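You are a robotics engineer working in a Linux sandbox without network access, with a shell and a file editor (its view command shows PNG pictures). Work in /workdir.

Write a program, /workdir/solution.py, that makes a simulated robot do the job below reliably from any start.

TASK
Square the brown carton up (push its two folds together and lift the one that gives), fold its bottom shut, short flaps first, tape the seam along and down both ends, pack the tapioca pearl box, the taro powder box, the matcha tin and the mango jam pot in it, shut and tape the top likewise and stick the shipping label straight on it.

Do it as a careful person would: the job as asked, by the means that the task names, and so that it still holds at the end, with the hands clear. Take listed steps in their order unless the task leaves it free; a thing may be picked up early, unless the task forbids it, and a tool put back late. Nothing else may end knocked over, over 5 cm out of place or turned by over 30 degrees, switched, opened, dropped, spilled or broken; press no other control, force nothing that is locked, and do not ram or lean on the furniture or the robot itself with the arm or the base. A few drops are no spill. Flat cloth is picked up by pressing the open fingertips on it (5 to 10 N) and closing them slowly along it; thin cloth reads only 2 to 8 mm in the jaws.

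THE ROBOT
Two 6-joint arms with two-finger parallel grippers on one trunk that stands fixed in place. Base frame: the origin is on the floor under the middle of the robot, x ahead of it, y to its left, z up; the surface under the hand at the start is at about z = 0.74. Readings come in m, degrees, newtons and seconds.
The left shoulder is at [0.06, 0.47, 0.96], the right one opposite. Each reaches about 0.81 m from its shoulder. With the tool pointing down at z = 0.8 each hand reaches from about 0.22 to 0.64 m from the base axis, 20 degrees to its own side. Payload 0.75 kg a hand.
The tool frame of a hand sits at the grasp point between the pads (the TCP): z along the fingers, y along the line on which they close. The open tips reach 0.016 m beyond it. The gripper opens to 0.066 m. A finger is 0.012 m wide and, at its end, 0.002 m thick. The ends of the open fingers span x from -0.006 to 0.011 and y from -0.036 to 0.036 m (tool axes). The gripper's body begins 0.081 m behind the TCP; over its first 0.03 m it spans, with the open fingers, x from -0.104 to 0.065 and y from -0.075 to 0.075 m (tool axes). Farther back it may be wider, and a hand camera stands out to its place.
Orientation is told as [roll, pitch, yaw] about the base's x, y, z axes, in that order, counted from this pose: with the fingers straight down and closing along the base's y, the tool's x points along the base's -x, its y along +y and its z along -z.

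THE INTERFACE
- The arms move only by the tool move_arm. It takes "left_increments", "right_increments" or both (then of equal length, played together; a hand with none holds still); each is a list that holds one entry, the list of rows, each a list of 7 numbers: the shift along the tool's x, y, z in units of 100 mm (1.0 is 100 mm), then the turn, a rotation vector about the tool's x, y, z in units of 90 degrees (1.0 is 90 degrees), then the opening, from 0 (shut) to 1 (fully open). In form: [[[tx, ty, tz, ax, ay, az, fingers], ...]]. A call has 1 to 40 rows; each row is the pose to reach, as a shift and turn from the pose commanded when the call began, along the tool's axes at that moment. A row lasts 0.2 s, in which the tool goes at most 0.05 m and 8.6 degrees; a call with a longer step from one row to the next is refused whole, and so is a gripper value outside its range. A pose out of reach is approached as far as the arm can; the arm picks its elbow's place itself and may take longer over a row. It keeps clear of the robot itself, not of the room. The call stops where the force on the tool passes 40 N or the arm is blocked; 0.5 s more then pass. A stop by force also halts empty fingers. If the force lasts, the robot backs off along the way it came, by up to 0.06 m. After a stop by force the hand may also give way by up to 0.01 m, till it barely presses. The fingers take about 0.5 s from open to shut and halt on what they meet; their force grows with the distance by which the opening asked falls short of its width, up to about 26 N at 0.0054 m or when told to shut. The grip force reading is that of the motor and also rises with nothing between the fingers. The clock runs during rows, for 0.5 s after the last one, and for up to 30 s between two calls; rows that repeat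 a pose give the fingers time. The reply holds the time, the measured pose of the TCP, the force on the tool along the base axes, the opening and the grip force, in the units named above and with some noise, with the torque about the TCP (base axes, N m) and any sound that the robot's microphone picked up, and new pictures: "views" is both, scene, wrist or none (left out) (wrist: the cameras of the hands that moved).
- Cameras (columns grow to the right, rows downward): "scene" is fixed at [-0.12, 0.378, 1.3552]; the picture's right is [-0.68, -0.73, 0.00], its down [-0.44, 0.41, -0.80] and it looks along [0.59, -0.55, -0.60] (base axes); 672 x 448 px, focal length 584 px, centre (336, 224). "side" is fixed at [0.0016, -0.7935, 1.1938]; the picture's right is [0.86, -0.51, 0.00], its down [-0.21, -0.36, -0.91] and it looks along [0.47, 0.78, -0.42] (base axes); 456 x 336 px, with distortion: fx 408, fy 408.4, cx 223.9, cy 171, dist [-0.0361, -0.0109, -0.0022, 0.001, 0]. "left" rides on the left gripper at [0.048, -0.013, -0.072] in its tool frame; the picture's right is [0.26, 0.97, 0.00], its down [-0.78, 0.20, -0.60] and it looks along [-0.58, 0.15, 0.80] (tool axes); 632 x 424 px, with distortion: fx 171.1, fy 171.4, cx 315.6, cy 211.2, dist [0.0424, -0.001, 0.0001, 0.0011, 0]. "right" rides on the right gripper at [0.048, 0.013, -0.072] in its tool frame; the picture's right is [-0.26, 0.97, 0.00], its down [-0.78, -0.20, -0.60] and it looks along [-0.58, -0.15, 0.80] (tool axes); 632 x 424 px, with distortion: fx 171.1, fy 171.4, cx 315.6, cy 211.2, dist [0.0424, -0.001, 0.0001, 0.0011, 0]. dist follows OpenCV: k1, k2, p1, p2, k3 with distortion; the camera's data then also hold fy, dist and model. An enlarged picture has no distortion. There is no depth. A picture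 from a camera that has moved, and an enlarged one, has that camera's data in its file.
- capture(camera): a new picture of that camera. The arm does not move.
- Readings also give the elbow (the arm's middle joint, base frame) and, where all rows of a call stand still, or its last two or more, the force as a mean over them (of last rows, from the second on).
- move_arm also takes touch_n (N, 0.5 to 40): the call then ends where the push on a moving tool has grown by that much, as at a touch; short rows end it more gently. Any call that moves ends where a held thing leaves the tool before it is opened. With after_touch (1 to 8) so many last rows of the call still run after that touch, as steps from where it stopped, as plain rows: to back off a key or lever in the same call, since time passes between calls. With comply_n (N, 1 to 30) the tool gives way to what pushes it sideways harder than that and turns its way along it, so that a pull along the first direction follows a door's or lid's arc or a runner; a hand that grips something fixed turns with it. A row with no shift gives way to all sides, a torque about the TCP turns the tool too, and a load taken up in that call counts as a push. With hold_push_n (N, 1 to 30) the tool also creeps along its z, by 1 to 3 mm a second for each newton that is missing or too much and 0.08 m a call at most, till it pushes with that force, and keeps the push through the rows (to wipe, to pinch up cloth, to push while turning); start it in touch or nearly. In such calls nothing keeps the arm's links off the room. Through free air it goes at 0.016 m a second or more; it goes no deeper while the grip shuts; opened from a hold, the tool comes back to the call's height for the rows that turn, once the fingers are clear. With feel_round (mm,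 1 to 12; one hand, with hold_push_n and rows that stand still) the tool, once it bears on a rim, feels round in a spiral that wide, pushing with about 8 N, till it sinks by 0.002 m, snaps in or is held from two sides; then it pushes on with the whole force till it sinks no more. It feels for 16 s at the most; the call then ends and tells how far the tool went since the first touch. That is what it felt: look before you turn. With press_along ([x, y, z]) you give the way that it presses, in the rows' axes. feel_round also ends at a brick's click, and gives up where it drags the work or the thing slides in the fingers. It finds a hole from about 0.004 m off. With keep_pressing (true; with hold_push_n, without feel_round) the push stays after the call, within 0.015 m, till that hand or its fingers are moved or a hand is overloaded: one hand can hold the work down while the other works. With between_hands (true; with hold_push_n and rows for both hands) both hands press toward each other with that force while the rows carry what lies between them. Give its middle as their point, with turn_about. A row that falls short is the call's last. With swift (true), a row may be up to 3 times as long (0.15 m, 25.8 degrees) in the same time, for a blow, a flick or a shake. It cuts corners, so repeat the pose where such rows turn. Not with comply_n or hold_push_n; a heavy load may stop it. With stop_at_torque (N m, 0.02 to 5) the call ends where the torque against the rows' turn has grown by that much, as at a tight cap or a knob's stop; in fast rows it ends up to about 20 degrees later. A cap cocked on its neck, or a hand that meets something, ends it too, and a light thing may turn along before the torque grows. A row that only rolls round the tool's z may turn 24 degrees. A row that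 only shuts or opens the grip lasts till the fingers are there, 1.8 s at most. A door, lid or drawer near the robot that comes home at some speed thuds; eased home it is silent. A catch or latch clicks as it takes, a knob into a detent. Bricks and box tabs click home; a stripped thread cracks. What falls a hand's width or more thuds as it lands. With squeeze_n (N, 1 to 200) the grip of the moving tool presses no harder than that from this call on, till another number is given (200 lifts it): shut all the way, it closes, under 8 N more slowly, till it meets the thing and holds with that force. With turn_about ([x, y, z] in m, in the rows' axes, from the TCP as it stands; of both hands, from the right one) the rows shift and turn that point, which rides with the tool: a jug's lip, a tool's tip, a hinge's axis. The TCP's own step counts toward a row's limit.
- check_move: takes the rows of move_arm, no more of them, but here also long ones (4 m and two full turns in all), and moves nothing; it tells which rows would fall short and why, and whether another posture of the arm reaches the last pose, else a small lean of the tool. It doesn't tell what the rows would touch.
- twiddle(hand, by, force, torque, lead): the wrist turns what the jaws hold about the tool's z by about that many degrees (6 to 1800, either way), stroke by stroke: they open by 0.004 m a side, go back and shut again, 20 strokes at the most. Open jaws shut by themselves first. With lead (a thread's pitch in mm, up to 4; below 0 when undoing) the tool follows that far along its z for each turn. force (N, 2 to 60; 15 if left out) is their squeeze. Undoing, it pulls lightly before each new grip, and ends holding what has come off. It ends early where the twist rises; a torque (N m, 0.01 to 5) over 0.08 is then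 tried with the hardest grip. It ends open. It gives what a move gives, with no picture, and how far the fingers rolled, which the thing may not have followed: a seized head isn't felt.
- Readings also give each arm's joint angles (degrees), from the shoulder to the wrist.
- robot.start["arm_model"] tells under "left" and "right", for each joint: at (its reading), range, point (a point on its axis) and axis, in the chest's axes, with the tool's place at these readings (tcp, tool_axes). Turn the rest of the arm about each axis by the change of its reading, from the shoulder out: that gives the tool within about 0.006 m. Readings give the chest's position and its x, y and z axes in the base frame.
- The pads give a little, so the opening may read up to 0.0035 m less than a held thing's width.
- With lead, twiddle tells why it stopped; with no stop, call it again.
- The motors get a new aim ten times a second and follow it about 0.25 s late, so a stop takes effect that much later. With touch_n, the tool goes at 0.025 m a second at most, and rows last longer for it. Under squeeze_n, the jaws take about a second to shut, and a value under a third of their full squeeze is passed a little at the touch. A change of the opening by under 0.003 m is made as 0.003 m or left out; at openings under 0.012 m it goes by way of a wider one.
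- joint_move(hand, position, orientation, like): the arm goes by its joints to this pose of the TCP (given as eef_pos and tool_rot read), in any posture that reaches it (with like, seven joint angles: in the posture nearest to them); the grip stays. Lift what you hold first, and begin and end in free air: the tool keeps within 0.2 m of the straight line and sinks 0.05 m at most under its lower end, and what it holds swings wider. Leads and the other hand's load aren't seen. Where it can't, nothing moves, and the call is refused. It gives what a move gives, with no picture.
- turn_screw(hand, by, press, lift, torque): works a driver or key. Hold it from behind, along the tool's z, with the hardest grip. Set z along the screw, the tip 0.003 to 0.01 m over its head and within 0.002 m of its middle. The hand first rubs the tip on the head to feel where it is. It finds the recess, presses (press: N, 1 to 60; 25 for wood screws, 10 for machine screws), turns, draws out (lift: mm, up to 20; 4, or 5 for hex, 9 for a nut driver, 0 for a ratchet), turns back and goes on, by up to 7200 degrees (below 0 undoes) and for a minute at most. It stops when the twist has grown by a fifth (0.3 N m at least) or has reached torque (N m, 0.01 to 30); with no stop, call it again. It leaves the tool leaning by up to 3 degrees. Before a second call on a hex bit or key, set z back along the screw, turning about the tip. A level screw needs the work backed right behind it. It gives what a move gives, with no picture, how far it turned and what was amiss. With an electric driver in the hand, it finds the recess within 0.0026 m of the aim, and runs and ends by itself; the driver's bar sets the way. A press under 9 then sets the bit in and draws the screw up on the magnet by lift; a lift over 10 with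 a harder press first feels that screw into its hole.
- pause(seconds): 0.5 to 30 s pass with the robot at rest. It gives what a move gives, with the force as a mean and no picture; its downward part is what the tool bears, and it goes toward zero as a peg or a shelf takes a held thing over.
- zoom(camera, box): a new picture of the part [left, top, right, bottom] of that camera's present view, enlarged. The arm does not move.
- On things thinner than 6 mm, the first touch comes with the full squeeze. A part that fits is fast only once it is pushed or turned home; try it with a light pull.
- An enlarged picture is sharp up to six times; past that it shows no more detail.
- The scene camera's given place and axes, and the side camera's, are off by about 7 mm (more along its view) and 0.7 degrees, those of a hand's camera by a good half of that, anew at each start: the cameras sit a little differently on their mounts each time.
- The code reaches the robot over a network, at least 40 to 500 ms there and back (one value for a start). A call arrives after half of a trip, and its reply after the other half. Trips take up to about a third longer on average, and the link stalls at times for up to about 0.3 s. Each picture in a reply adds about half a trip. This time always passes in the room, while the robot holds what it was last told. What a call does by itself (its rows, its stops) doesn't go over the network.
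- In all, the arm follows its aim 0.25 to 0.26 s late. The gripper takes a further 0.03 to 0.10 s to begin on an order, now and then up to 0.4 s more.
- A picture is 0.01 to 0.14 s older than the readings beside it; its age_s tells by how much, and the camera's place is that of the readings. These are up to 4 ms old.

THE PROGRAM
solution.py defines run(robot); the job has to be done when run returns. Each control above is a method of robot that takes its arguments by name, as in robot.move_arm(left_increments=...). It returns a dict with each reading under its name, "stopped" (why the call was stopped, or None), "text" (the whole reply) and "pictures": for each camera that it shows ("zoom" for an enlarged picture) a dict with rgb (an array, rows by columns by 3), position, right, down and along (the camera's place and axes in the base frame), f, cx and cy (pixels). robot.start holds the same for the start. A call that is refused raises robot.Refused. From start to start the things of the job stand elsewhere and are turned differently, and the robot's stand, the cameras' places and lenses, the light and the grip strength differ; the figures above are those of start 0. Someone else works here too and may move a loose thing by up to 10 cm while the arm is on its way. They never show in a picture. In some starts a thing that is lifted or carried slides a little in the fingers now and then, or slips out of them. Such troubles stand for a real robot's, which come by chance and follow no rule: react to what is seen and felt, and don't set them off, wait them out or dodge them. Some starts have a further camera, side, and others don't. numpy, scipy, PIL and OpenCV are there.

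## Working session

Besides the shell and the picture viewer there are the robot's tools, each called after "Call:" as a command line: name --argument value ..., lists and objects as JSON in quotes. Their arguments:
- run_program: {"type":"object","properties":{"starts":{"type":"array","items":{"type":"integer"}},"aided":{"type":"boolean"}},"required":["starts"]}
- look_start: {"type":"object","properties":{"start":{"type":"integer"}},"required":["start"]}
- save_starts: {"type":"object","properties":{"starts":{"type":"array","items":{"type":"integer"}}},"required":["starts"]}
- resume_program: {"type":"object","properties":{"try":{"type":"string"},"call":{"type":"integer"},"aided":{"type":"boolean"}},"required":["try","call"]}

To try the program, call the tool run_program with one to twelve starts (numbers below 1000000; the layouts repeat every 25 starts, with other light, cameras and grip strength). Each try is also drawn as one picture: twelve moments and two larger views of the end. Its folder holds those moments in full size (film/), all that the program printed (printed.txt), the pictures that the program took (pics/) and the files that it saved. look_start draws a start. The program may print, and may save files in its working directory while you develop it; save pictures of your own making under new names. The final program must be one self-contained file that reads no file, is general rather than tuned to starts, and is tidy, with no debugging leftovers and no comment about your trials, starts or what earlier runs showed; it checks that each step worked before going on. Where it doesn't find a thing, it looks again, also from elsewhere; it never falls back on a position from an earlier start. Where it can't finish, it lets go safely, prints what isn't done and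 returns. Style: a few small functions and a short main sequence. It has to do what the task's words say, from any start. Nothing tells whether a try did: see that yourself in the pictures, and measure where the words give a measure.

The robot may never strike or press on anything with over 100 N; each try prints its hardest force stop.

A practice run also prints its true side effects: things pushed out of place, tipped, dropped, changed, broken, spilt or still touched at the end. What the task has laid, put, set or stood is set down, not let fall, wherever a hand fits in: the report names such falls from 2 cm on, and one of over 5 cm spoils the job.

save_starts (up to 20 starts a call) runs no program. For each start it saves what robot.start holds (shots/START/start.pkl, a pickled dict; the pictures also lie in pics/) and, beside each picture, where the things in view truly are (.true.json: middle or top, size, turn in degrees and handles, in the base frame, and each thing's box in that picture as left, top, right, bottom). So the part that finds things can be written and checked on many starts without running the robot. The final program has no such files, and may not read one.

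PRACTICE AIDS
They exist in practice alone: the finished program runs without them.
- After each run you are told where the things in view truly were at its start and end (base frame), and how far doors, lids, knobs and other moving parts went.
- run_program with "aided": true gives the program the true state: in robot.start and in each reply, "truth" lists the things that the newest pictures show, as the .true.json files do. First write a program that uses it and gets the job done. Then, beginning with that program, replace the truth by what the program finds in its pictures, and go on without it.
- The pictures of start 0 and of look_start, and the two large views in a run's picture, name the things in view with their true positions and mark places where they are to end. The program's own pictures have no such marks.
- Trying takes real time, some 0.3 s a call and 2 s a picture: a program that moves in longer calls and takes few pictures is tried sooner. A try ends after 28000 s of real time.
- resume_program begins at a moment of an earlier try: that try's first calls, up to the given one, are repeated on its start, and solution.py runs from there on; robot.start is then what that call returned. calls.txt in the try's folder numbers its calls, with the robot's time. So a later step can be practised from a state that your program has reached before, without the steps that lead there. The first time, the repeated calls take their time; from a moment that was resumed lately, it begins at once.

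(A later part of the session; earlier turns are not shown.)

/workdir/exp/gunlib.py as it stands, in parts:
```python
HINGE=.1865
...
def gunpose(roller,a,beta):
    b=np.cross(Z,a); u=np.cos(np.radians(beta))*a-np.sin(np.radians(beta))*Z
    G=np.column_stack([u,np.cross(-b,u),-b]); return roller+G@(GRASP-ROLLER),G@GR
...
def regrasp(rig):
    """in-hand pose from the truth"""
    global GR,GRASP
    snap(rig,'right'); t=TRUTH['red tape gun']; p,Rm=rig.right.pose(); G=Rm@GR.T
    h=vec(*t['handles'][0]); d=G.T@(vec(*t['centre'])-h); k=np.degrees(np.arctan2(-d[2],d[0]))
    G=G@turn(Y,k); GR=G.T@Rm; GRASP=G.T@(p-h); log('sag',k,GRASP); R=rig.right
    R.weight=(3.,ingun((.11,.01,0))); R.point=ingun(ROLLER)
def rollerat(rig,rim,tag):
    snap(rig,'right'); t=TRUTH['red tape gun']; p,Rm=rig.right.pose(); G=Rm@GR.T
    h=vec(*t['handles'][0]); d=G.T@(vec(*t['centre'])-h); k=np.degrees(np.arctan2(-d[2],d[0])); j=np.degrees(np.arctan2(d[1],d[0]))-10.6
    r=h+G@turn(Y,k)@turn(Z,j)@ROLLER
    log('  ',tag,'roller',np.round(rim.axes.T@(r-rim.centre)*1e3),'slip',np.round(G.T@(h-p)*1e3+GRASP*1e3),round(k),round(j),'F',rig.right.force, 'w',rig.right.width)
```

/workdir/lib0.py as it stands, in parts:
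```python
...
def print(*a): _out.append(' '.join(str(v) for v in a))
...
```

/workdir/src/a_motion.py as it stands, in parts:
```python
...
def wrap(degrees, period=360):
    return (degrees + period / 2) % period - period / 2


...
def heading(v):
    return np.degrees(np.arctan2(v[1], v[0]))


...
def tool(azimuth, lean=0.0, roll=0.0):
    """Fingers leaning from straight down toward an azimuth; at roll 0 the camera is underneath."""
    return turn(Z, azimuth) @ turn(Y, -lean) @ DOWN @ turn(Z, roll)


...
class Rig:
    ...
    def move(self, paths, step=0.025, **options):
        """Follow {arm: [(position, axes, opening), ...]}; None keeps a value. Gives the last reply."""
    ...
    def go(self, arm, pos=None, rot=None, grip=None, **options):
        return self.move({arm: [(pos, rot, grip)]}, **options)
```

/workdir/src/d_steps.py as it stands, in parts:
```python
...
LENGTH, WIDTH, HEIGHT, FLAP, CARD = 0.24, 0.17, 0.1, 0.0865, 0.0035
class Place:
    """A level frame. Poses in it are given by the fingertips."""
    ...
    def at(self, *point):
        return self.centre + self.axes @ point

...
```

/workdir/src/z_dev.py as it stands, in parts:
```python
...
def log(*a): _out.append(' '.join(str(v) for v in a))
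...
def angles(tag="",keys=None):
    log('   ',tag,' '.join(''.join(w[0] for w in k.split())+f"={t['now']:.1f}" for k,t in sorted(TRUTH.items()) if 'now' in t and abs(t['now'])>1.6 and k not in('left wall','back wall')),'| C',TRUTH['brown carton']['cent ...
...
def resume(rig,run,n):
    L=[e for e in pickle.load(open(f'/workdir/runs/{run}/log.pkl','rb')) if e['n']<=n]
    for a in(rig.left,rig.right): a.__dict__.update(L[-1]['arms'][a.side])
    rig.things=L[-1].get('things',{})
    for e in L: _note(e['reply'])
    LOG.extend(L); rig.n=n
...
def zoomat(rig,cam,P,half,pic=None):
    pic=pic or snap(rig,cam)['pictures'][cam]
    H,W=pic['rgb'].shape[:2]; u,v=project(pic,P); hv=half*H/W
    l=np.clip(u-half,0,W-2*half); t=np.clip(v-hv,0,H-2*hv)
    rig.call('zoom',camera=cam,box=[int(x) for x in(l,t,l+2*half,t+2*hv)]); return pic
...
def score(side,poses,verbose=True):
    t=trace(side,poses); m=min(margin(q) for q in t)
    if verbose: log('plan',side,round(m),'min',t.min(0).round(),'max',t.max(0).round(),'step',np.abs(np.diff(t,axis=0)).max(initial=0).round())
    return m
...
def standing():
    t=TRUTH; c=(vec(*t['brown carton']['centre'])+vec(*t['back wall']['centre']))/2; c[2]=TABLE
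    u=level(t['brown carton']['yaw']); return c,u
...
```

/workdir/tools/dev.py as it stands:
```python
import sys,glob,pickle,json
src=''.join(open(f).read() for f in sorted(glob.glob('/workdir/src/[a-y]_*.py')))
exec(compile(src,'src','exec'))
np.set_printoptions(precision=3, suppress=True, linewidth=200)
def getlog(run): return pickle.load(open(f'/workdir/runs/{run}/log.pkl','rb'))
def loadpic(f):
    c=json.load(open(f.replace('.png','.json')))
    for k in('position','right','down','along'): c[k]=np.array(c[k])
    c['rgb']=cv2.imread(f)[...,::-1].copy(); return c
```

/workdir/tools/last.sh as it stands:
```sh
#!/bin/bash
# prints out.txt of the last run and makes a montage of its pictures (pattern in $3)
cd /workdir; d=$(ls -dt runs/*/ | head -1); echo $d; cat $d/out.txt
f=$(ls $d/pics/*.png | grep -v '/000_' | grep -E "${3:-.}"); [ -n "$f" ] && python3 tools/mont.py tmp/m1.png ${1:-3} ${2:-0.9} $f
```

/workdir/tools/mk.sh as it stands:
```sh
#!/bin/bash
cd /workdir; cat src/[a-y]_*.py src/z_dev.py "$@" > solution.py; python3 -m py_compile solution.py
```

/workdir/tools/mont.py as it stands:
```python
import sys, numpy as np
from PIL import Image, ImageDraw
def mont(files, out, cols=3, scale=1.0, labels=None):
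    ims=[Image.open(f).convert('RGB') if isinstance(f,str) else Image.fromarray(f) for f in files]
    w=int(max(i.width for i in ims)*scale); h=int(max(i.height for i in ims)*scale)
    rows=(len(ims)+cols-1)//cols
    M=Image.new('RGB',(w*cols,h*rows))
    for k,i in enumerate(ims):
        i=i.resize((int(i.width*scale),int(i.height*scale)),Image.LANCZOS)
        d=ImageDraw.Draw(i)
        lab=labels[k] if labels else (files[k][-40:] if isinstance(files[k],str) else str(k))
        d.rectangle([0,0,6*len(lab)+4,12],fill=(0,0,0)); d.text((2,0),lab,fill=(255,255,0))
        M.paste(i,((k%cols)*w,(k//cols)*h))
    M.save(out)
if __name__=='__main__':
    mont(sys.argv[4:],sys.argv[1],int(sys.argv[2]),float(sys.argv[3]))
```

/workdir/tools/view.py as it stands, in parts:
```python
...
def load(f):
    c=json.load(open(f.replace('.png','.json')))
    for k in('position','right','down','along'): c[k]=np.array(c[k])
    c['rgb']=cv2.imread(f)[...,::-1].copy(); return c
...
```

```bash
cd /workdir && cat runs/046_start9/out.txt; ls runs/046_start9/pics runs/046_start9; cat runs/045_start9/out.txt; cat runs/046_start9/printed.txt | head -30
```

```text
sag 16.885546014118205 [ 0.0355 -0.0004 -0.0092]
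[156] hold l [ 0.428 -0.087  0.941] err [-1 -2  4] [-0.4  0.1  0.2] F [-3.   1.7 19.3] w 0.0658 q [ 41  54  47  71  64 -94]
[157] TEXT heard: rip, rip, rip, rip
   top roller [-106.   -1.   13.] slip [ 1.  0. -0.] 0 3 F [-0.1 -1.1  2.2] w 0.0219
     bbf=90.3 btf=4.8 fbf=90.3 lbf=90.5 rbf=90.5 rw=89.1 | C [0.435, -0.071, 0.876] 161.0 90
   edge roller [-120.   -1.   13.] slip [ 1.  0. -2.] -2 2 F [-2.6  0.7  6.7] w 0.0219
     bbf=90.3 btf=4.8 fbf=90.3 lbf=90.5 rbf=90.5 rw=89.1 | C [0.435, -0.071, 0.876] 161.0 90
[161] TEXT heard: rip
   down roller [-82.  -3.  11.] slip [ 2. -4. -2.] -3 11 F [-0.8  2.3  8.3] w 0.0262
     bbf=90.3 btf=4.8 fbf=90.3 lbf=90.5 rbf=90.5 rw=89.1 | C [0.435, -0.072, 0.876] 161.0 90
   tilt50 roller [-73.  -5.  12.] slip [ 2. -3. -3.] -4 12 F [-1.3  1.2  3.9] w 0.0269
     bbf=90.3 btf=4.8 fbf=90.3 lbf=90.5 rbf=90.5 rw=89.1 | C [0.435, -0.072, 0.876] 161.0 90
   tilt58 roller [-69.  -4.  12.] slip [-0. -4. -3.] -4 13 F [-1.5  0.8  7.8] w 0.0274
     bbf=90.3 btf=4.8 fbf=90.3 lbf=90.5 rbf=90.5 rw=89.1 | C [0.435, -0.072, 0.876] 161.0 90
   tilt66 roller [-63.  -6.  12.] slip [ 0. -6. -4.] -6 14 F [-1.7  0.2  9.4] w 0.0279
     bbf=90.3 btf=4.8 fbf=90.3 lbf=90.5 rbf=90.5 rw=89.1 | C [0.435, -0.072, 0.876] 161.0 90
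   tilt75 roller [-55.  -6.  12.] slip [-0. -5. -4.] -8 15 F [-1.3  0.4 13.8] w 0.0284
     bbf=90.3 btf=4.8 fbf=90.3 lbf=90.5 rbf=90.5 rw=89.1 | C [0.435, -0.072, 0.876] 161.0 90
[175] TEXT heard: snap
   off roller [-199.  -26.  -67.] slip [ 9.  3. 10.] -4 -4 F [ 1.2 -0.5 -2.8] w 0.0211
     bbf=90.3 btf=4.8 fbf=90.3 lbf=90.4 rbf=90.5 rw=89.1 | C [0.434, -0.073, 0.876] 161.0 90
runs/046_start9:
calls.txt
film
film.png
log.pkl
out.txt
pics
printed.txt
solution.py

runs/046_start9/pics:
196_right.json
196_right.png
202_right.json
202_right.png
204_right.json
204_right.png
206_right.json
206_right.png
207_scene.json
207_scene.png
208_zoom.json
208_zoom.png
210_right.json
210_right.png
212_right.json
212_right.png
214_right.json
214_right.png
216_right.json
216_right.png
217_scene.json
217_scene.png
218_zoom.json
218_zoom.png
220_right.json
220_right.png
221_scene.json
221_scene.png
222_zoom.json
222_zoom.png
sag 16.91897299414556 [ 0.0355  0.0015 -0.0066]
   near roller [154.  -6. -52.] slip [0. 1. 2.] 0 1 F [-9.1 -3.5 -7.3] w 0.0218
     bbf=90.4 btf=4.8 fbf=90.4 ftf=-3.9 lbf=92.0 rbf=92.9 rw=89.1 | C [0.433, -0.076, 0.876] 161.0 90
   touch roller [136.  -6. -56.] slip [-0.  1.  2.] 0 0 F [12.5  3.  -0.7] w 0.0218
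     bbf=90.4 btf=4.8 fbf=90.4 ftf=-3.9 lbf=92.0 rbf=92.9 rw=89.1 | C [0.433, -0.076, 0.876] 161.0 90
   up roller [137.  -7.   0.] slip [ 0. -0.  3.] 0 1 F [-6.7 -2.7 -7.8] w 0.0218
     bbf=90.4 btf=4.8 fbf=90.4 ftf=-3.9 lbf=92.0 rbf=92.9 rw=89.1 | C [0.433, -0.076, 0.876] 161.0 90
[139] TEXT heard: rip
   edge roller [114.  -2.  18.] slip [ 0. -0.  2.] 0 0 F [9.6 3.1 2.9] w 0.0218
     bbf=90.4 btf=4.8 fbf=90.4 ftf=-3.9 lbf=91.9 rbf=92.9 rw=89.1 | C [0.433, -0.076, 0.876] 161.0 90
   down roller [113.  -0.  18.] slip [0. 1. 3.] 0 1 F [8.9 2.3 7. ] w 0.0218
     bbf=90.4 btf=4.8 fbf=90.4 ftf=-3.8 lbf=91.9 rbf=92.9 rw=89.1 | C [0.433, -0.076, 0.876] 161.0 90
[145] TEXT heard: rip
   top roller [70. -1. 18.] slip [0. 1. 2.] 0 0 F [6.6 2.1 7.6] w 0.0218
     bbf=90.4 btf=4.8 fbf=90.4 ftf=-3.8 lbf=91.9 rbf=92.9 rw=89.1 | C [0.433, -0.076, 0.876] 161.0 90
[147] TEXT heard: rip, rip
   top roller [ 9. -2. 18.] slip [0. 2. 3.] 0 0 F [5.1 1.9 6.8] w 0.0218
     bbf=90.4 btf=4.8 fbf=90.4 ftf=-3.8 lbf=91.9 rbf=92.9 rw=89.1 | C [0.433, -0.076, 0.876] 161.0 90
    released bbf=90.4 btf=4.8 fbf=90.4 ftf=-2.2 lbf=91.6 rbf=92.4 rw=89.1 | C [0.434, -0.074, 0.876] 161.0 90
{'name': 'red tape gun', 'centre': [0.446, -0.175, 1.086], 'size': [0.307, 0.125, 0.058], 'yaw': -20.0, 'tilt': 90, 'foot_top_z': [0.927, 1.244], 'handles': [[0.422, -0.167, 1.177]]}
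```

View /workdir/start0/pics/000_side.png

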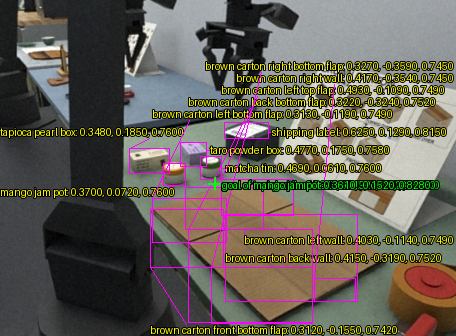

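View /workdir/start0/pics/000_scene.png

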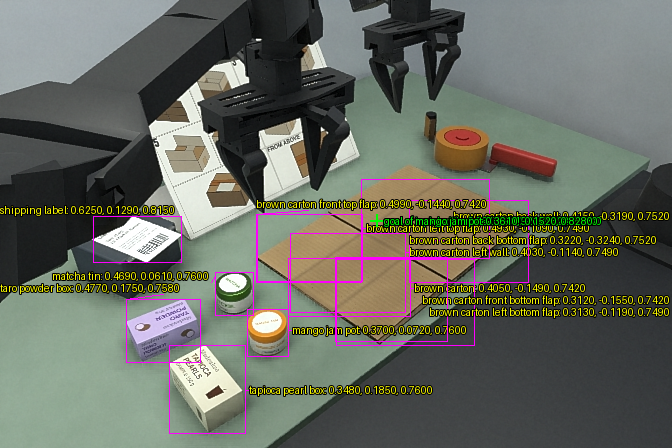

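```bash
cd /workdir && python3 tools/mont.py tmp/m1.png 2 1.0 runs/046_start9/pics/208_zoom.png runs/046_start9/pics/222_zoom.png runs/046_start9/pics/204_right.png runs/046_start9/pics/220_right.png; cat tmp/s1.py
```

```text
exec(open('/workdir/tools/dev.py').read())
exec(open('/workdir/src/z_dev.py').read().split("def zoomat")[1].join(["def zoomat",""]))
ROLLER=vec(.227,-.032,0)
def path(c,yaw,lean,gu,H,bmid):
    a=level(yaw); b=np.cross(Z,a); GR=tool(0,lean); GRASP=vec(gu,0,-.005); top=vec(*c,TABLE+H); r=.012
    def gp(roller,beta):
        u=np.cos(np.radians(beta))*a-np.sin(np.radians(beta))*Z
        G=np.column_stack([u,np.cross(-b,u),-b]); return roller+G@(GRASP-ROLLER),G@GR
    far=top+.1235*a
    return [gp(far+.035*a-.05*Z,96),gp(far+r*a-.05*Z,96),gp(far+r*(Z+a),96),gp(top+r*Z,bmid),gp(top-.1355*a+r*Z,42),gp(top-.1355*a-.05*Z,42),gp(top-.1355*a-.05*Z,60),gp(top-.18*a-.05*Z,60)]
for c in((.42,-.14),(.38,-.12),(.38,-.16)):
 for yaw in(0,-10,-20,-30):
  out=[]
  for lean in(20,30,40,50):
    s=''
    for H in(.19,.107):
        t=trace('right',path(c,yaw,lean,.035,H,80)); s+=f' {t[:,2].min():3.0f}/{t[:,4].min():2.0f}/{np.abs(t[:,5]).max():3.0f}'
    out.append(s)
  print(c,yaw,' |'.join(out))
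```

View /workdir/tmp/m1.png

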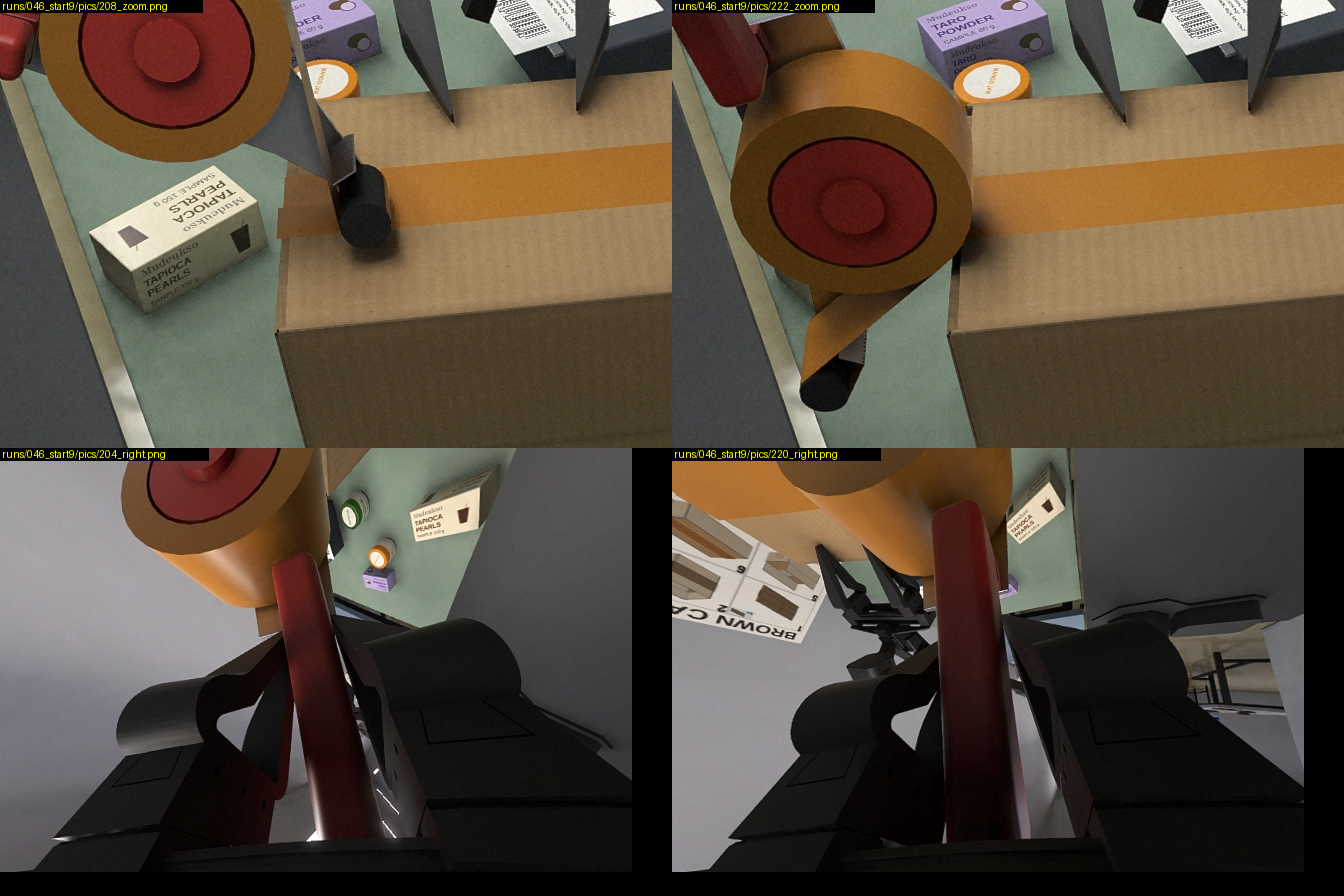

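```bash
cd /workdir && cat > exp/e18.py <<'EOF'
def main(rig):
    resume(rig,'046_start9',157); L,R=rig.left,rig.right
    c,u=standing(); rim=Place(c+(HINGE+CARD)*Z,wrap(heading(u),180)); a=rim.axes@X
    regrasp(rig); E=.1235+.012
    def run_(pts,push,tag,step=.008):
        R.push=rim.axes@push; rig.move({R:[(*gunpose(rim.at(x,0,z),a,beta),None) for x,z,beta in pts]},step=step); rollerat(rig,rim,tag); angles()
    run_([(-E-.006,.012,42)],-3*X-3*Z,'edge')
    run_([(-E-.006,-.006,42)],-1*X-3*Z,'over')
    run_([(-E,-.012,42)],2*X-2*Z,'in')
    run_([(-E,-.07,42)],3*X-2*Z,'down'); zoomat(rig,'scene',rim.at(-.1,0,0),130)
    for beta in(50,58,66):
        run_([(-E-.026*max(0,np.sin(np.radians(beta))-np.sin(np.radians(48)))-.011*max(0,np.cos(np.radians(48))-np.cos(np.radians(beta))),-.07,beta)],3*X,f'tilt{beta}')
    zoomat(rig,'scene',rim.at(-.12,0,-.03),80)
    run_([(-E-.008,-.085,66)],2*X-3*Z,'pull')
    run_([(-E-.04,-.09,66)],0*X,'off'); zoomat(rig,'scene',rim.at(-.1,0,0),130)
    R.push=0*X; rig.go(R,R.aim[0]+.15*Z-.1*Y); zoomat(rig,'scene',rim.at(-.1,0,0),130)
    try: zoomat(rig,'side',rim.at(-.1,0,0),100)
    except Exception as e: log(e)
EOF
tools/mk.sh exp/gunlib.py exp/e18.py
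```

```text
(no output)
```

Call:
resume_program --try "046_start9" --call 157 --aided true

```text
start 9: the program ran to its end; ended at 404 s after 30 calls; force stops 0; side effects: parcel front bottom is still touched; parcel gun is still touched; picture: runs/047_start9/film.png
truly, at the start (base frame, m): brown carton middle [0.39, -0.105, 0.742], turned -90.0 degrees; tapioca pearl box middle [0.25, 0.088, 0.76], turned -162.0 degrees; brown carton inside top [0.345, -0.105, 0.828], turned -90.0 degrees; taro powder box middle [0.399, 0.269, 0.758], turned 6.0 degrees; matcha tin middle [0.445, 0.09, 0.76], turned -90.0 degrees; mango jam pot middle [0.379, 0.181, 0.76], turned -120.0 degrees; shipping label middle [0.555, 0.14, 0.815], turned -90.0 degrees; brown carton left bottom flap middle [0.3, -0.07, 0.749], turned to 0.0 degrees (shut 90.0, open 0.0); brown carton front bottom flap middle [0.296, -0.105, 0.742], turned to 0.0 degrees (shut 90.0, open 0.0); brown carton left wall middle [0.39, -0.07, 0.749], turned to 2.0 degrees (shut 90.0, open 0.0); label feeder middle [0.581, 0.14, 0.777], turned -90.0 degrees; brown carton back bottom flap middle [0.296, -0.275, 0.752], turned to 0.0 degrees (shut 90.0, open 0.0); brown carton left top flap middle [0.48, -0.07, 0.749], turned to 0.0 degrees (shut 90.0, open 0.0); brown carton back wall middle [0.39, -0.275, 0.752], turned to 178.0 degrees (shut 90.0, open 0.0); brown carton front top flap middle [0.484, -0.105, 0.742], turned to 0.0 degrees (shut 90.0, open 0.0); brown carton right bottom flap middle [0.3, -0.31, 0.745], turned to -0.0 degrees (shut 90.0, open 0.0)
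truly, at the end (base frame, m): brown carton middle [0.436, -0.07, 0.876], turned 161.0 degrees; tapioca pearl box middle [0.25, 0.088, 0.76], turned -162.0 degrees; brown carton inside top [0.408, -0.152, 0.921], turned 161.0 degrees; taro powder box middle [0.399, 0.269, 0.758], turned 6.0 degrees; matcha tin middle [0.445, 0.09, 0.76], turned -90.0 degrees; mango jam pot middle [0.379, 0.181, 0.76], turned -120.0 degrees; shipping label middle [0.555, 0.14, 0.815], turned -90.0 degrees; brown carton front bottom flap middle [0.422, -0.111, 0.927], turned to 90.3 degrees (shut 90.0, open 0.0); red tape gun middle [0.225, -0.193, 1.134], turned -20.0 degrees; brown carton right bottom flap middle [0.332, -0.127, 0.923], turned to 90.1 degrees (shut 90.0, open 0.0); brown carton left bottom flap middle [0.481, -0.177, 0.923], turned to 90.0 degrees (shut 90.0, open 0.0); brown carton back bottom flap middle [0.391, -0.193, 0.927], turned to 90.1 degrees (shut 90.0, open 0.0); brown carton right wall middle [0.291, -0.112, 0.876], turned to 89.1 degrees (shut 90.0, open 0.0); brown carton left wall middle [0.522, -0.192, 0.876], turned to 89.1 degrees (shut 90.0, open 0.0); brown carton front top flap middle [0.436, -0.071, 0.783], turned to 0.8 degrees (shut 90.0, open 0.0); brown carton back wall middle [0.377, -0.233, 0.876], turned to 90.9 degrees (shut 90.0, open 0.0)
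truly, parts that move: brown carton left bottom flap turns from 90 (shut) to 0 (open) degrees: 0 at the start, 0 to 91.6 on the way, 90 at the end; brown carton front bottom flap turns from 90 (shut) to 0 (open) degrees: 0 at the start, 0 to 90.4 on the way, 90.3 at the end; brown carton left wall turns from 90 (shut) to 0 (open) degrees: 2 at the start, 2 to 89.1 on the way, 89.1 at the end; brown carton back bottom flap turns from 90 (shut) to 0 (open) degrees: 0 at the start, 0 to 90.4 on the way, 90.1 at the end; brown carton left top flap turns from 90 (shut) to 0 (open) degrees: 0 at the start, 0 to 0 on the way, 0 at the end; brown carton back wall turns from 90 (shut) to 0 (open) degrees: 178 at the start, 90.9 to 178 on the way, 90.9 at the end; brown carton front top flap turns from 90 (shut) to 0 (open) degrees: 0 at the start, -2.2 to 0.8 on the way, 0.8 at the end; brown carton right bottom flap turns from 90 (shut) to 0 (open) degrees: -0 at the start, -0 to 92.4 on the way, 90.1 at the end
```

```bash
cd /workdir && tools/last.sh 3 0.7 'zoom'
```

```text
runs/047_start9/
sag 16.45291136232839 [ 0.0349 -0.0007 -0.0092]
   edge roller [-165.    1.   -5.] slip [ 1.  3. -0.] 0 -1 F [ 1.  -3.5 -4.1] w 0.0218
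     bbf=90.3 btf=4.8 fbf=90.3 lbf=90.4 rbf=90.4 rw=89.1 | C [0.435, -0.071, 0.876] 161.0 90
   over roller [-155.   -4.  -20.] slip [ 1.  2. -0.] -1 -1 F [-0.5 -0.3 -1.3] w 0.0218
     bbf=90.3 btf=4.8 fbf=90.3 lbf=90.2 rbf=90.3 rw=89.1 | C [0.435, -0.071, 0.876] 161.0 90
   in roller [-137.   -5.  -24.] slip [ 1.  3. -1.] 0 -2 F [-2.2  3.8 -2.6] w 0.0218
     bbf=90.2 btf=4.8 fbf=90.3 lbf=90.1 rbf=90.2 rw=89.1 | C [0.435, -0.071, 0.876] 161.0 90
   down roller [-136.   -6.  -80.] slip [ 1.  3. -1.] 0 -2 F [-3.   0.7 -1.1] w 0.0219
     bbf=90.2 btf=4.8 fbf=90.3 lbf=90.0 rbf=90.1 rw=89.1 | C [0.435, -0.071, 0.876] 161.0 90
   tilt50 roller [-144.   -5.  -75.] slip [ 0.  4. -1.] -1 -3 F [-4.6  3.6 -4.2] w 0.0219
     bbf=90.2 btf=4.8 fbf=90.3 lbf=90.0 rbf=90.1 rw=89.1 | C [0.435, -0.071, 0.876] 161.0 90
   tilt58 roller [-154.   -3.  -70.] slip [ 1.  4. -1.] -2 -3 F [-4.   2.8 -3.5] w 0.0221
     bbf=90.2 btf=4.8 fbf=90.3 lbf=90.0 rbf=90.1 rw=89.1 | C [0.435, -0.071, 0.876] 161.0 90
   tilt66 roller [-163.   -1.  -64.] slip [-1.  4. -2.] -2 -4 F [-5.9  1.8  1.2] w 0.0223
     bbf=90.2 btf=4.8 fbf=90.3 lbf=90.0 rbf=90.1 rw=89.1 | C [0.435, -0.07, 0.876] 161.0 90
[177] TEXT heard: snap
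   pull roller [-178.   -1.  -80.] slip [-1.  2. -3.] -3 -3 F [-10.8   4.2  10.8] w 0.0223
     bbf=90.1 btf=4.8 fbf=90.3 lbf=90.0 rbf=90.1 rw=89.1 | C [0.435, -0.07, 0.876] 161.0 90
   off roller [-186.   -4.  -96.] slip [-0.  3. -1.] -1 -3 F [ 0.9 -2.  -4.8] w 0.0221
     bbf=90.1 btf=4.8 fbf=90.3 lbf=90.0 rbf=90.1 rw=89.1 | C [0.436, -0.07, 0.876] 161.0 90
```

View /workdir/tmp/m1.png

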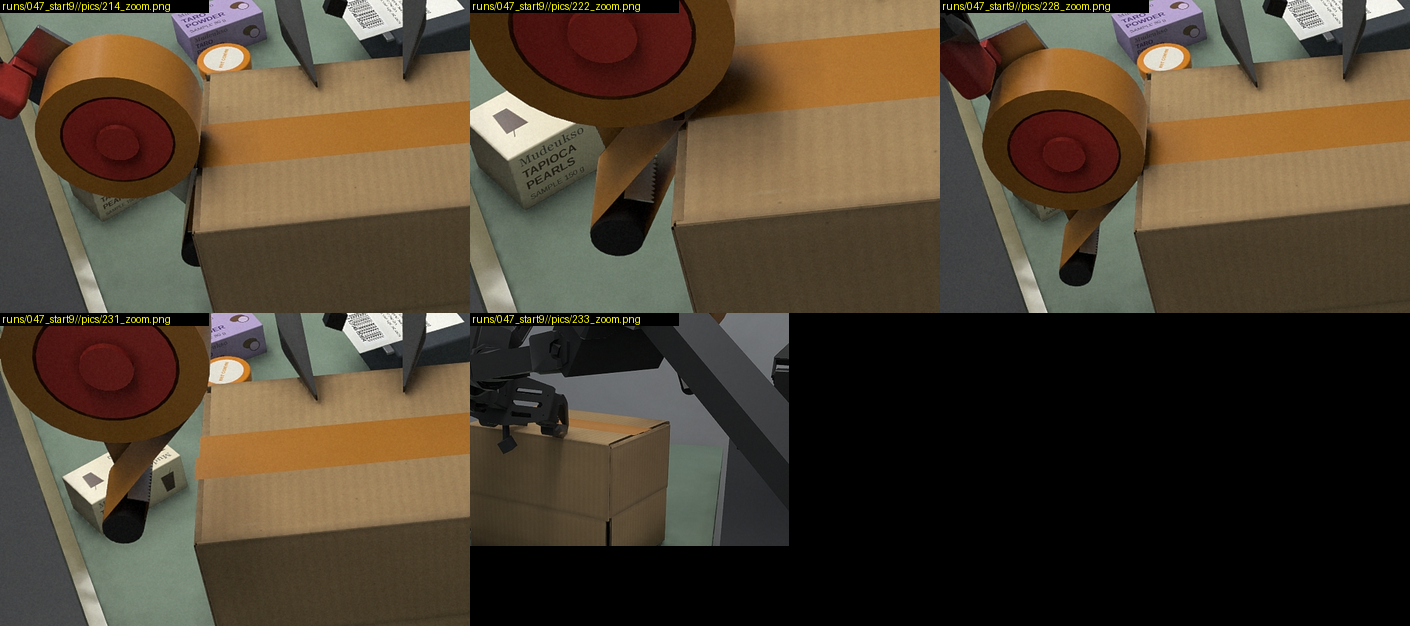

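```bash
cd /workdir && python3 tools/mont.py tmp/m1.png 2 1.0 runs/047_start9/pics/214_zoom.png runs/047_start9/pics/222_zoom.png runs/047_start9/pics/231_zoom.png runs/047_start9/pics/233_zoom.png; python3 - <<'EOF'
import pickle
L=pickle.load(open('/workdir/runs/047_start9/log.pkl','rb'))
for e in L[-31:]:
    if e['name']=='move_arm': print(e['n'],[l for l in e['reply']['text'].split('\n') if not any(l.startswith(k) for k in('left_','right_','chest'))])
EOF
```

```text
157 ['clock: 373.0', "right joints allow a turn about the tool's z of: [140.0, -200.0]", 'heard: rip, rip, rip, rip']
159 ['clock: 375.8', "right joints allow a turn about the tool's z of: [140.0, -200.0]"]
161 ['clock: 377.8', "right joints allow a turn about the tool's z of: [140.0, -210.0]"]
163 ['clock: 379.6', "right joints allow a turn about the tool's z of: [140.0, -200.0]"]
165 ['clock: 382.6', "right joints allow a turn about the tool's z of: [130.0, -220.0]"]
169 ['clock: 386.2', "right joints allow a turn about the tool's z of: [140.0, -210.0]"]
171 ['clock: 388.7', "right joints allow a turn about the tool's z of: [150.0, -200.0]"]
173 ['clock: 391.2', "right joints allow a turn about the tool's z of: [160.0, -190.0]"]
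177 ['clock: 394.2', "right joints allow a turn about the tool's z of: [150.0, -190.0]", 'heard: snap']
179 ['clock: 396.8', "right joints allow a turn about the tool's z of: [140.0, -200.0]"]
183 ['clock: 401.1', "right joints allow a turn about the tool's z of: [170.0, -170.0]"]
```

View /workdir/tmp/m1.png

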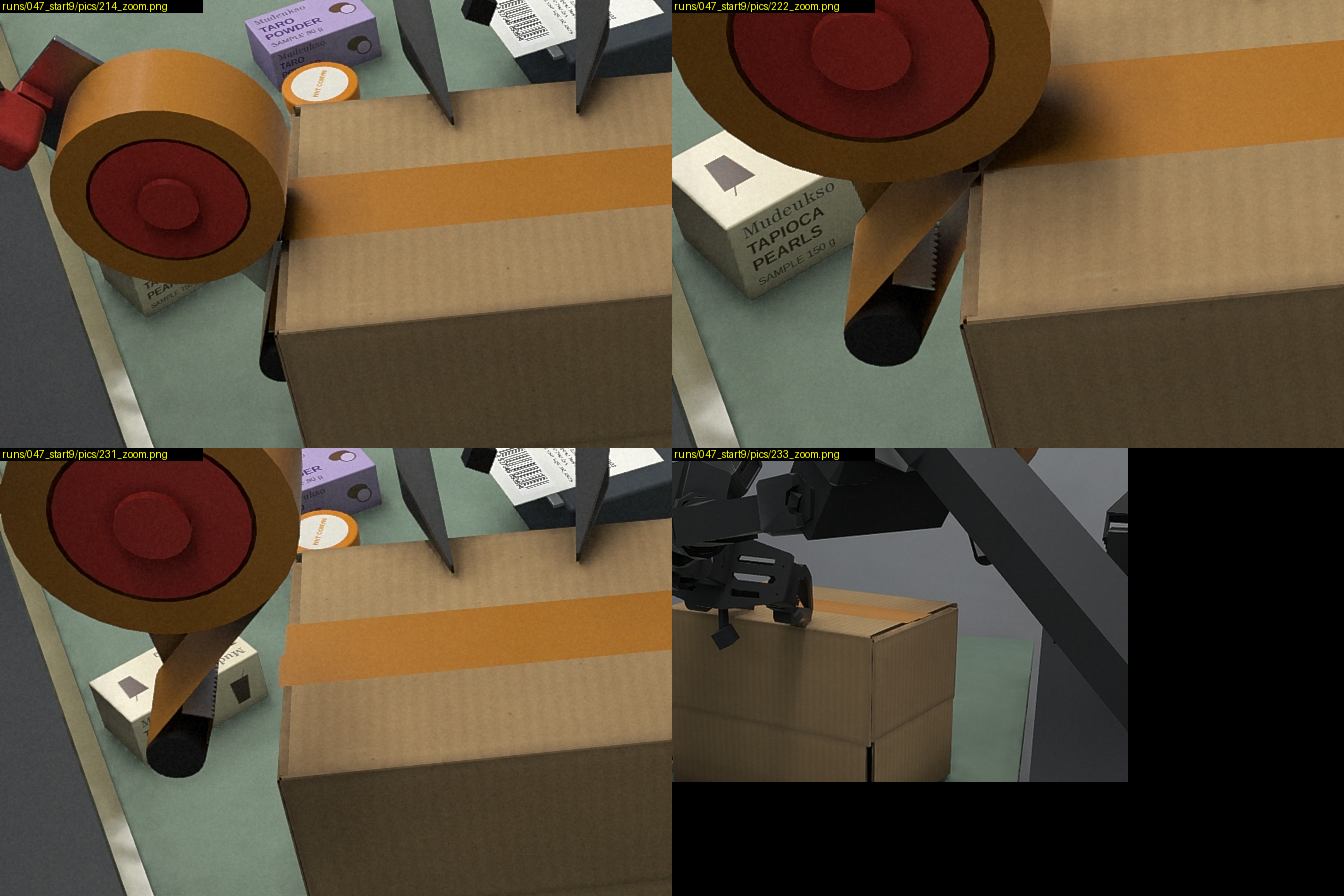

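```bash
cd /workdir && cat > exp/e18.py <<'EOF'
def main(rig):
    resume(rig,'046_start9',157); L,R=rig.left,rig.right
    c,u=standing(); rim=Place(c+(HINGE+CARD)*Z,wrap(heading(u),180)); a=rim.axes@X
    regrasp(rig); E=.1235+.012
    def run_(pts,push,tag,step=.008):
        R.push=rim.axes@push; rig.move({R:[(*gunpose(rim.at(x,0,z),a,beta),None) for x,z,beta in pts]},step=step); rollerat(rig,rim,tag)
    B=30
    score('right',[gunpose(rim.at(-E,0,z),a,b) for z,b in((0,42),(0,B),(-.06,B),(-.06,60))])
    run_([(-.11,.012,B)],-1*X-4*Z,'tilt')
    run_([(-E+.003,.010,B)],-1*X-4*Z,'edge')
    run_([(-E,-.003,B)],-3*Z,'over')
    run_([(-E,-.012,B)],5*X-2*Z,'in')
    run_([(-E,-.035,B)],6*X-2*Z,'down')
    run_([(-E,-.06,B)],6*X-2*Z,'down'); zoomat(rig,'side',rim.at(-.1,0,0),80)
    for beta in(40,46,52,60):
        run_([(-E,-.06,beta)],4*X,f'tilt{beta}')
    zoomat(rig,'scene',rim.at(-.12,0,-.03),80);  zoomat(rig,'side',rim.at(-.1,0,0),80)
    run_([(-E-.01,-.075,60)],2*X-3*Z,'pull')
    run_([(-E-.04,-.09,60)],0*X,'off')
    R.push=0*X; rig.go(R,R.aim[0]+.15*Z-.1*Y); zoomat(rig,'side',rim.at(-.1,0,0),80)
    L.push=0*X; rig.go(L,L.aim[0]+.08*Z); p=rim.at(.2,.1,.06); Rm=tool(-70,30); score('left',[(p,Rm)]); rig.go(L,p,Rm); zoomat(rig,'left',rim.at(.12,0,-.03),100)
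EOF
tools/mk.sh exp/gunlib.py exp/e18.py
```

```text
(no output)
```

Call:
resume_program --try "046_start9" --call 157 --aided true

```text
start 9: the program ran to its end; ended at 415 s after 38 calls; force stops 0; side effects: parcel gun is still touched; picture: runs/048_start9/film.png
truly, at the start (base frame, m): brown carton middle [0.39, -0.105, 0.742], turned -90.0 degrees; tapioca pearl box middle [0.25, 0.088, 0.76], turned -162.0 degrees; brown carton inside top [0.345, -0.105, 0.828], turned -90.0 degrees; taro powder box middle [0.399, 0.269, 0.758], turned 6.0 degrees; matcha tin middle [0.445, 0.09, 0.76], turned -90.0 degrees; mango jam pot middle [0.379, 0.181, 0.76], turned -120.0 degrees; shipping label middle [0.555, 0.14, 0.815], turned -90.0 degrees; brown carton left bottom flap middle [0.3, -0.07, 0.749], turned to 0.0 degrees (shut 90.0, open 0.0); brown carton front bottom flap middle [0.296, -0.105, 0.742], turned to 0.0 degrees (shut 90.0, open 0.0); brown carton left wall middle [0.39, -0.07, 0.749], turned to 2.0 degrees (shut 90.0, open 0.0); label feeder middle [0.581, 0.14, 0.777], turned -90.0 degrees; brown carton back bottom flap middle [0.296, -0.275, 0.752], turned to 0.0 degrees (shut 90.0, open 0.0); brown carton left top flap middle [0.48, -0.07, 0.749], turned to 0.0 degrees (shut 90.0, open 0.0); brown carton back wall middle [0.39, -0.275, 0.752], turned to 178.0 degrees (shut 90.0, open 0.0); brown carton front top flap middle [0.484, -0.105, 0.742], turned to 0.0 degrees (shut 90.0, open 0.0); brown carton right bottom flap middle [0.3, -0.31, 0.745], turned to -0.0 degrees (shut 90.0, open 0.0)
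truly, at the end (base frame, m): brown carton middle [0.435, -0.071, 0.876], turned 161.0 degrees; tapioca pearl box middle [0.25, 0.088, 0.76], turned -162.0 degrees; brown carton inside top [0.407, -0.153, 0.921], turned 161.0 degrees; taro powder box middle [0.399, 0.269, 0.758], turned 6.0 degrees; matcha tin middle [0.445, 0.09, 0.76], turned -90.0 degrees; mango jam pot middle [0.379, 0.181, 0.76], turned -120.0 degrees; shipping label middle [0.555, 0.14, 0.815], turned -90.0 degrees; red tape gun middle [0.211, -0.187, 1.132], turned -18.0 degrees; brown carton front bottom flap middle [0.421, -0.112, 0.927], turned to 90.3 degrees (shut 90.0, open 0.0); brown carton left bottom flap middle [0.48, -0.178, 0.923], turned to 90.0 degrees (shut 90.0, open 0.0); brown carton left wall middle [0.52, -0.193, 0.876], turned to 89.1 degrees (shut 90.0, open 0.0); brown carton front top flap middle [0.435, -0.071, 0.783], turned to -0.0 degrees (shut 90.0, open 0.0); brown carton back bottom flap middle [0.39, -0.194, 0.927], turned to 90.0 degrees (shut 90.0, open 0.0); brown carton right bottom flap middle [0.331, -0.128, 0.923], turned to 90.0 degrees (shut 90.0, open 0.0); brown carton left top flap middle [0.52, -0.192, 0.787], turned to 1.0 degrees (shut 90.0, open 0.0); label feeder middle [0.581, 0.14, 0.777], turned -90.0 degrees
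truly, parts that move: brown carton left bottom flap turns from 90 (shut) to 0 (open) degrees: 0 at the start, 0 to 90.5 on the way, 90 at the end; brown carton front bottom flap turns from 90 (shut) to 0 (open) degrees: 0 at the start, 0 to 90.3 on the way, 90.3 at the end; brown carton left wall turns from 90 (shut) to 0 (open) degrees: 2 at the start, 2 to 89.1 on the way, 89.1 at the end; brown carton back bottom flap turns from 90 (shut) to 0 (open) degrees: 0 at the start, 0 to 90.3 on the way, 90 at the end; brown carton left top flap turns from 90 (shut) to 0 (open) degrees: 0 at the start, 0 to 1 on the way, 1 at the end; brown carton back wall turns from 90 (shut) to 0 (open) degrees: 178 at the start, 90.9 to 178 on the way, 90.9 at the end; brown carton front top flap turns from 90 (shut) to 0 (open) degrees: 0 at the start, -0.3 to 0 on the way, -0 at the end; brown carton right bottom flap turns from 90 (shut) to 0 (open) degrees: -0 at the start, -0 to 90.5 on the way, 90 at the end
```

```bash
cd /workdir && tools/last.sh 3 0.8 'zoom'
```

```text
runs/048_start9/
sag 16.45291136232839 [ 0.0349 -0.0007 -0.0092]
plan right 42 min [ 83.  -9. 107. -75.  47.  24.] max [105.  10. 116. -44.  74.  50.] step 10.0
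   tilt roller [-109.   -4.   11.] slip [ 1.  1. -1.] -1 2 F [-0.1  0.2  2.1] w 0.0219
   edge roller [-145.   -8.   -7.] slip [ 1.  3. -1.] -1 -1 F [ 1.3 -4.2 -3.8] w 0.0216
   over roller [-140.  -10.  -16.] slip [ 1.  2. -2.] -1 -1 F [-0.4  0.2 -1.7] w 0.0218
   in roller [-138.   -7.  -25.] slip [ 2.  6. -1.] 0 -4 F [-3.9  0.7 -1.2] w 0.0221
   down roller [-137.   -7.  -49.] slip [ 2.  6. -1.] 0 -5 F [-3.   1.9 -1.6] w 0.0224
   down roller [-137.   -7.  -75.] slip [ 3.  5. -1.] 0 -5 F [-2.6  1.2 -1.6] w 0.0226
   tilt40 roller [-136.   -5.  -71.] slip [ 2.  6. -0.] 0 -5 F [-3.9  4.7 -5.9] w 0.0226
   tilt46 roller [-138.   -5.  -68.] slip [ 2.  5. -0.] 0 -5 F [-3.8  3.8 -4.9] w 0.0226
   tilt52 roller [-145.   -6.  -65.] slip [ 1.  6. -1.] -1 -6 F [-4.3  1.4 -5.3] w 0.0226
   tilt60 roller [-150.   -3.  -60.] slip [ 1.  5. -2.] -2 -5 F [-4.8  2.3 -2.5] w 0.0226
[185] TEXT heard: snap
   pull roller [-170.   -3.  -82.] slip [ 0.  5. -1.] -1 -5 F [-4.6  1.4  3.7] w 0.0226
   off roller [-191.   -1. -100.] slip [ 1.  5. -1.] 1 -5 F [ 0.5 -0.1 -2.1] w 0.0224
plan left -9 min [ 43.  63.  11.  13.  79. -26.] max [ 43.  63.  11.  13.  79. -26.] step 0.0
```

View /workdir/tmp/m1.png

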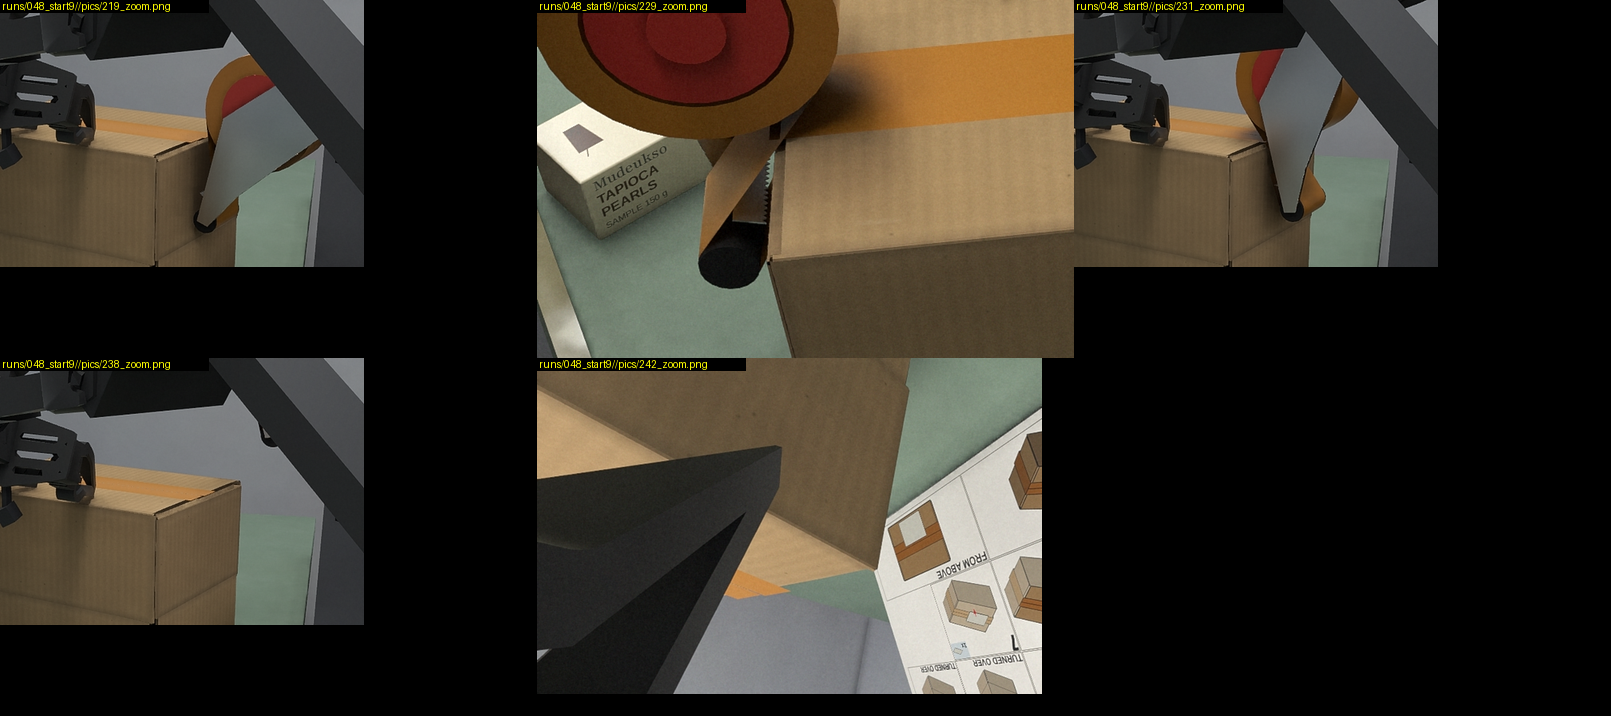

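```bash
cd /workdir && cat > exp/e18.py <<'EOF'
def main(rig):
    resume(rig,'046_start9',157); L,R=rig.left,rig.right
    c,u=standing(); rim=Place(c+(HINGE+CARD)*Z,wrap(heading(u),180)); a=rim.axes@X
    regrasp(rig); E=.1235+.012
    def run_(pts,push,tag,step=.008):
        R.push=rim.axes@push; rig.move({R:[(*gunpose(rim.at(x,0,z),a,beta),None) for x,z,beta in pts]},step=step); rollerat(rig,rim,tag)
    B=30
    score('right',[gunpose(rim.at(-E,0,z),a,b) for z,b in((0,42),(0,B),(-.06,B),(-.06,0),(0,0))])
    run_([(-.11,.012,B)],-1*X-4*Z,'tilt')
    run_([(-E+.003,.010,B)],-1*X-4*Z,'edge')
    run_([(-E,-.003,B)],-3*Z,'over')
    run_([(-E,-.012,B)],5*X-2*Z,'in')
    run_([(-E,-.005,B)],5*X,'up')
    run_([(-E,.002,B)],4*X,'up')
    run_([(-E,-.06,B)],5*X-2*Z,'down'); zoomat(rig,'side',rim.at(-.1,0,0),80)
    B=5
    run_([(-E,-.06,B)],5*X,'tilt')
    run_([(-E,-.03,B)],5*X,'up'); zoomat(rig,'side',rim.at(-.1,0,0),80)
    run_([(-E,.002,B)],4*X,'up')
    run_([(-E,-.06,B)],5*X-2*Z,'down'); zoomat(rig,'side',rim.at(-.1,0,0),80)
    run_([(-E-.03,-.06,B)],0*X,'off'); zoomat(rig,'side',rim.at(-.1,0,0),80)
EOF
tools/mk.sh exp/gunlib.py exp/e18.py
```

```text
(no output)
```

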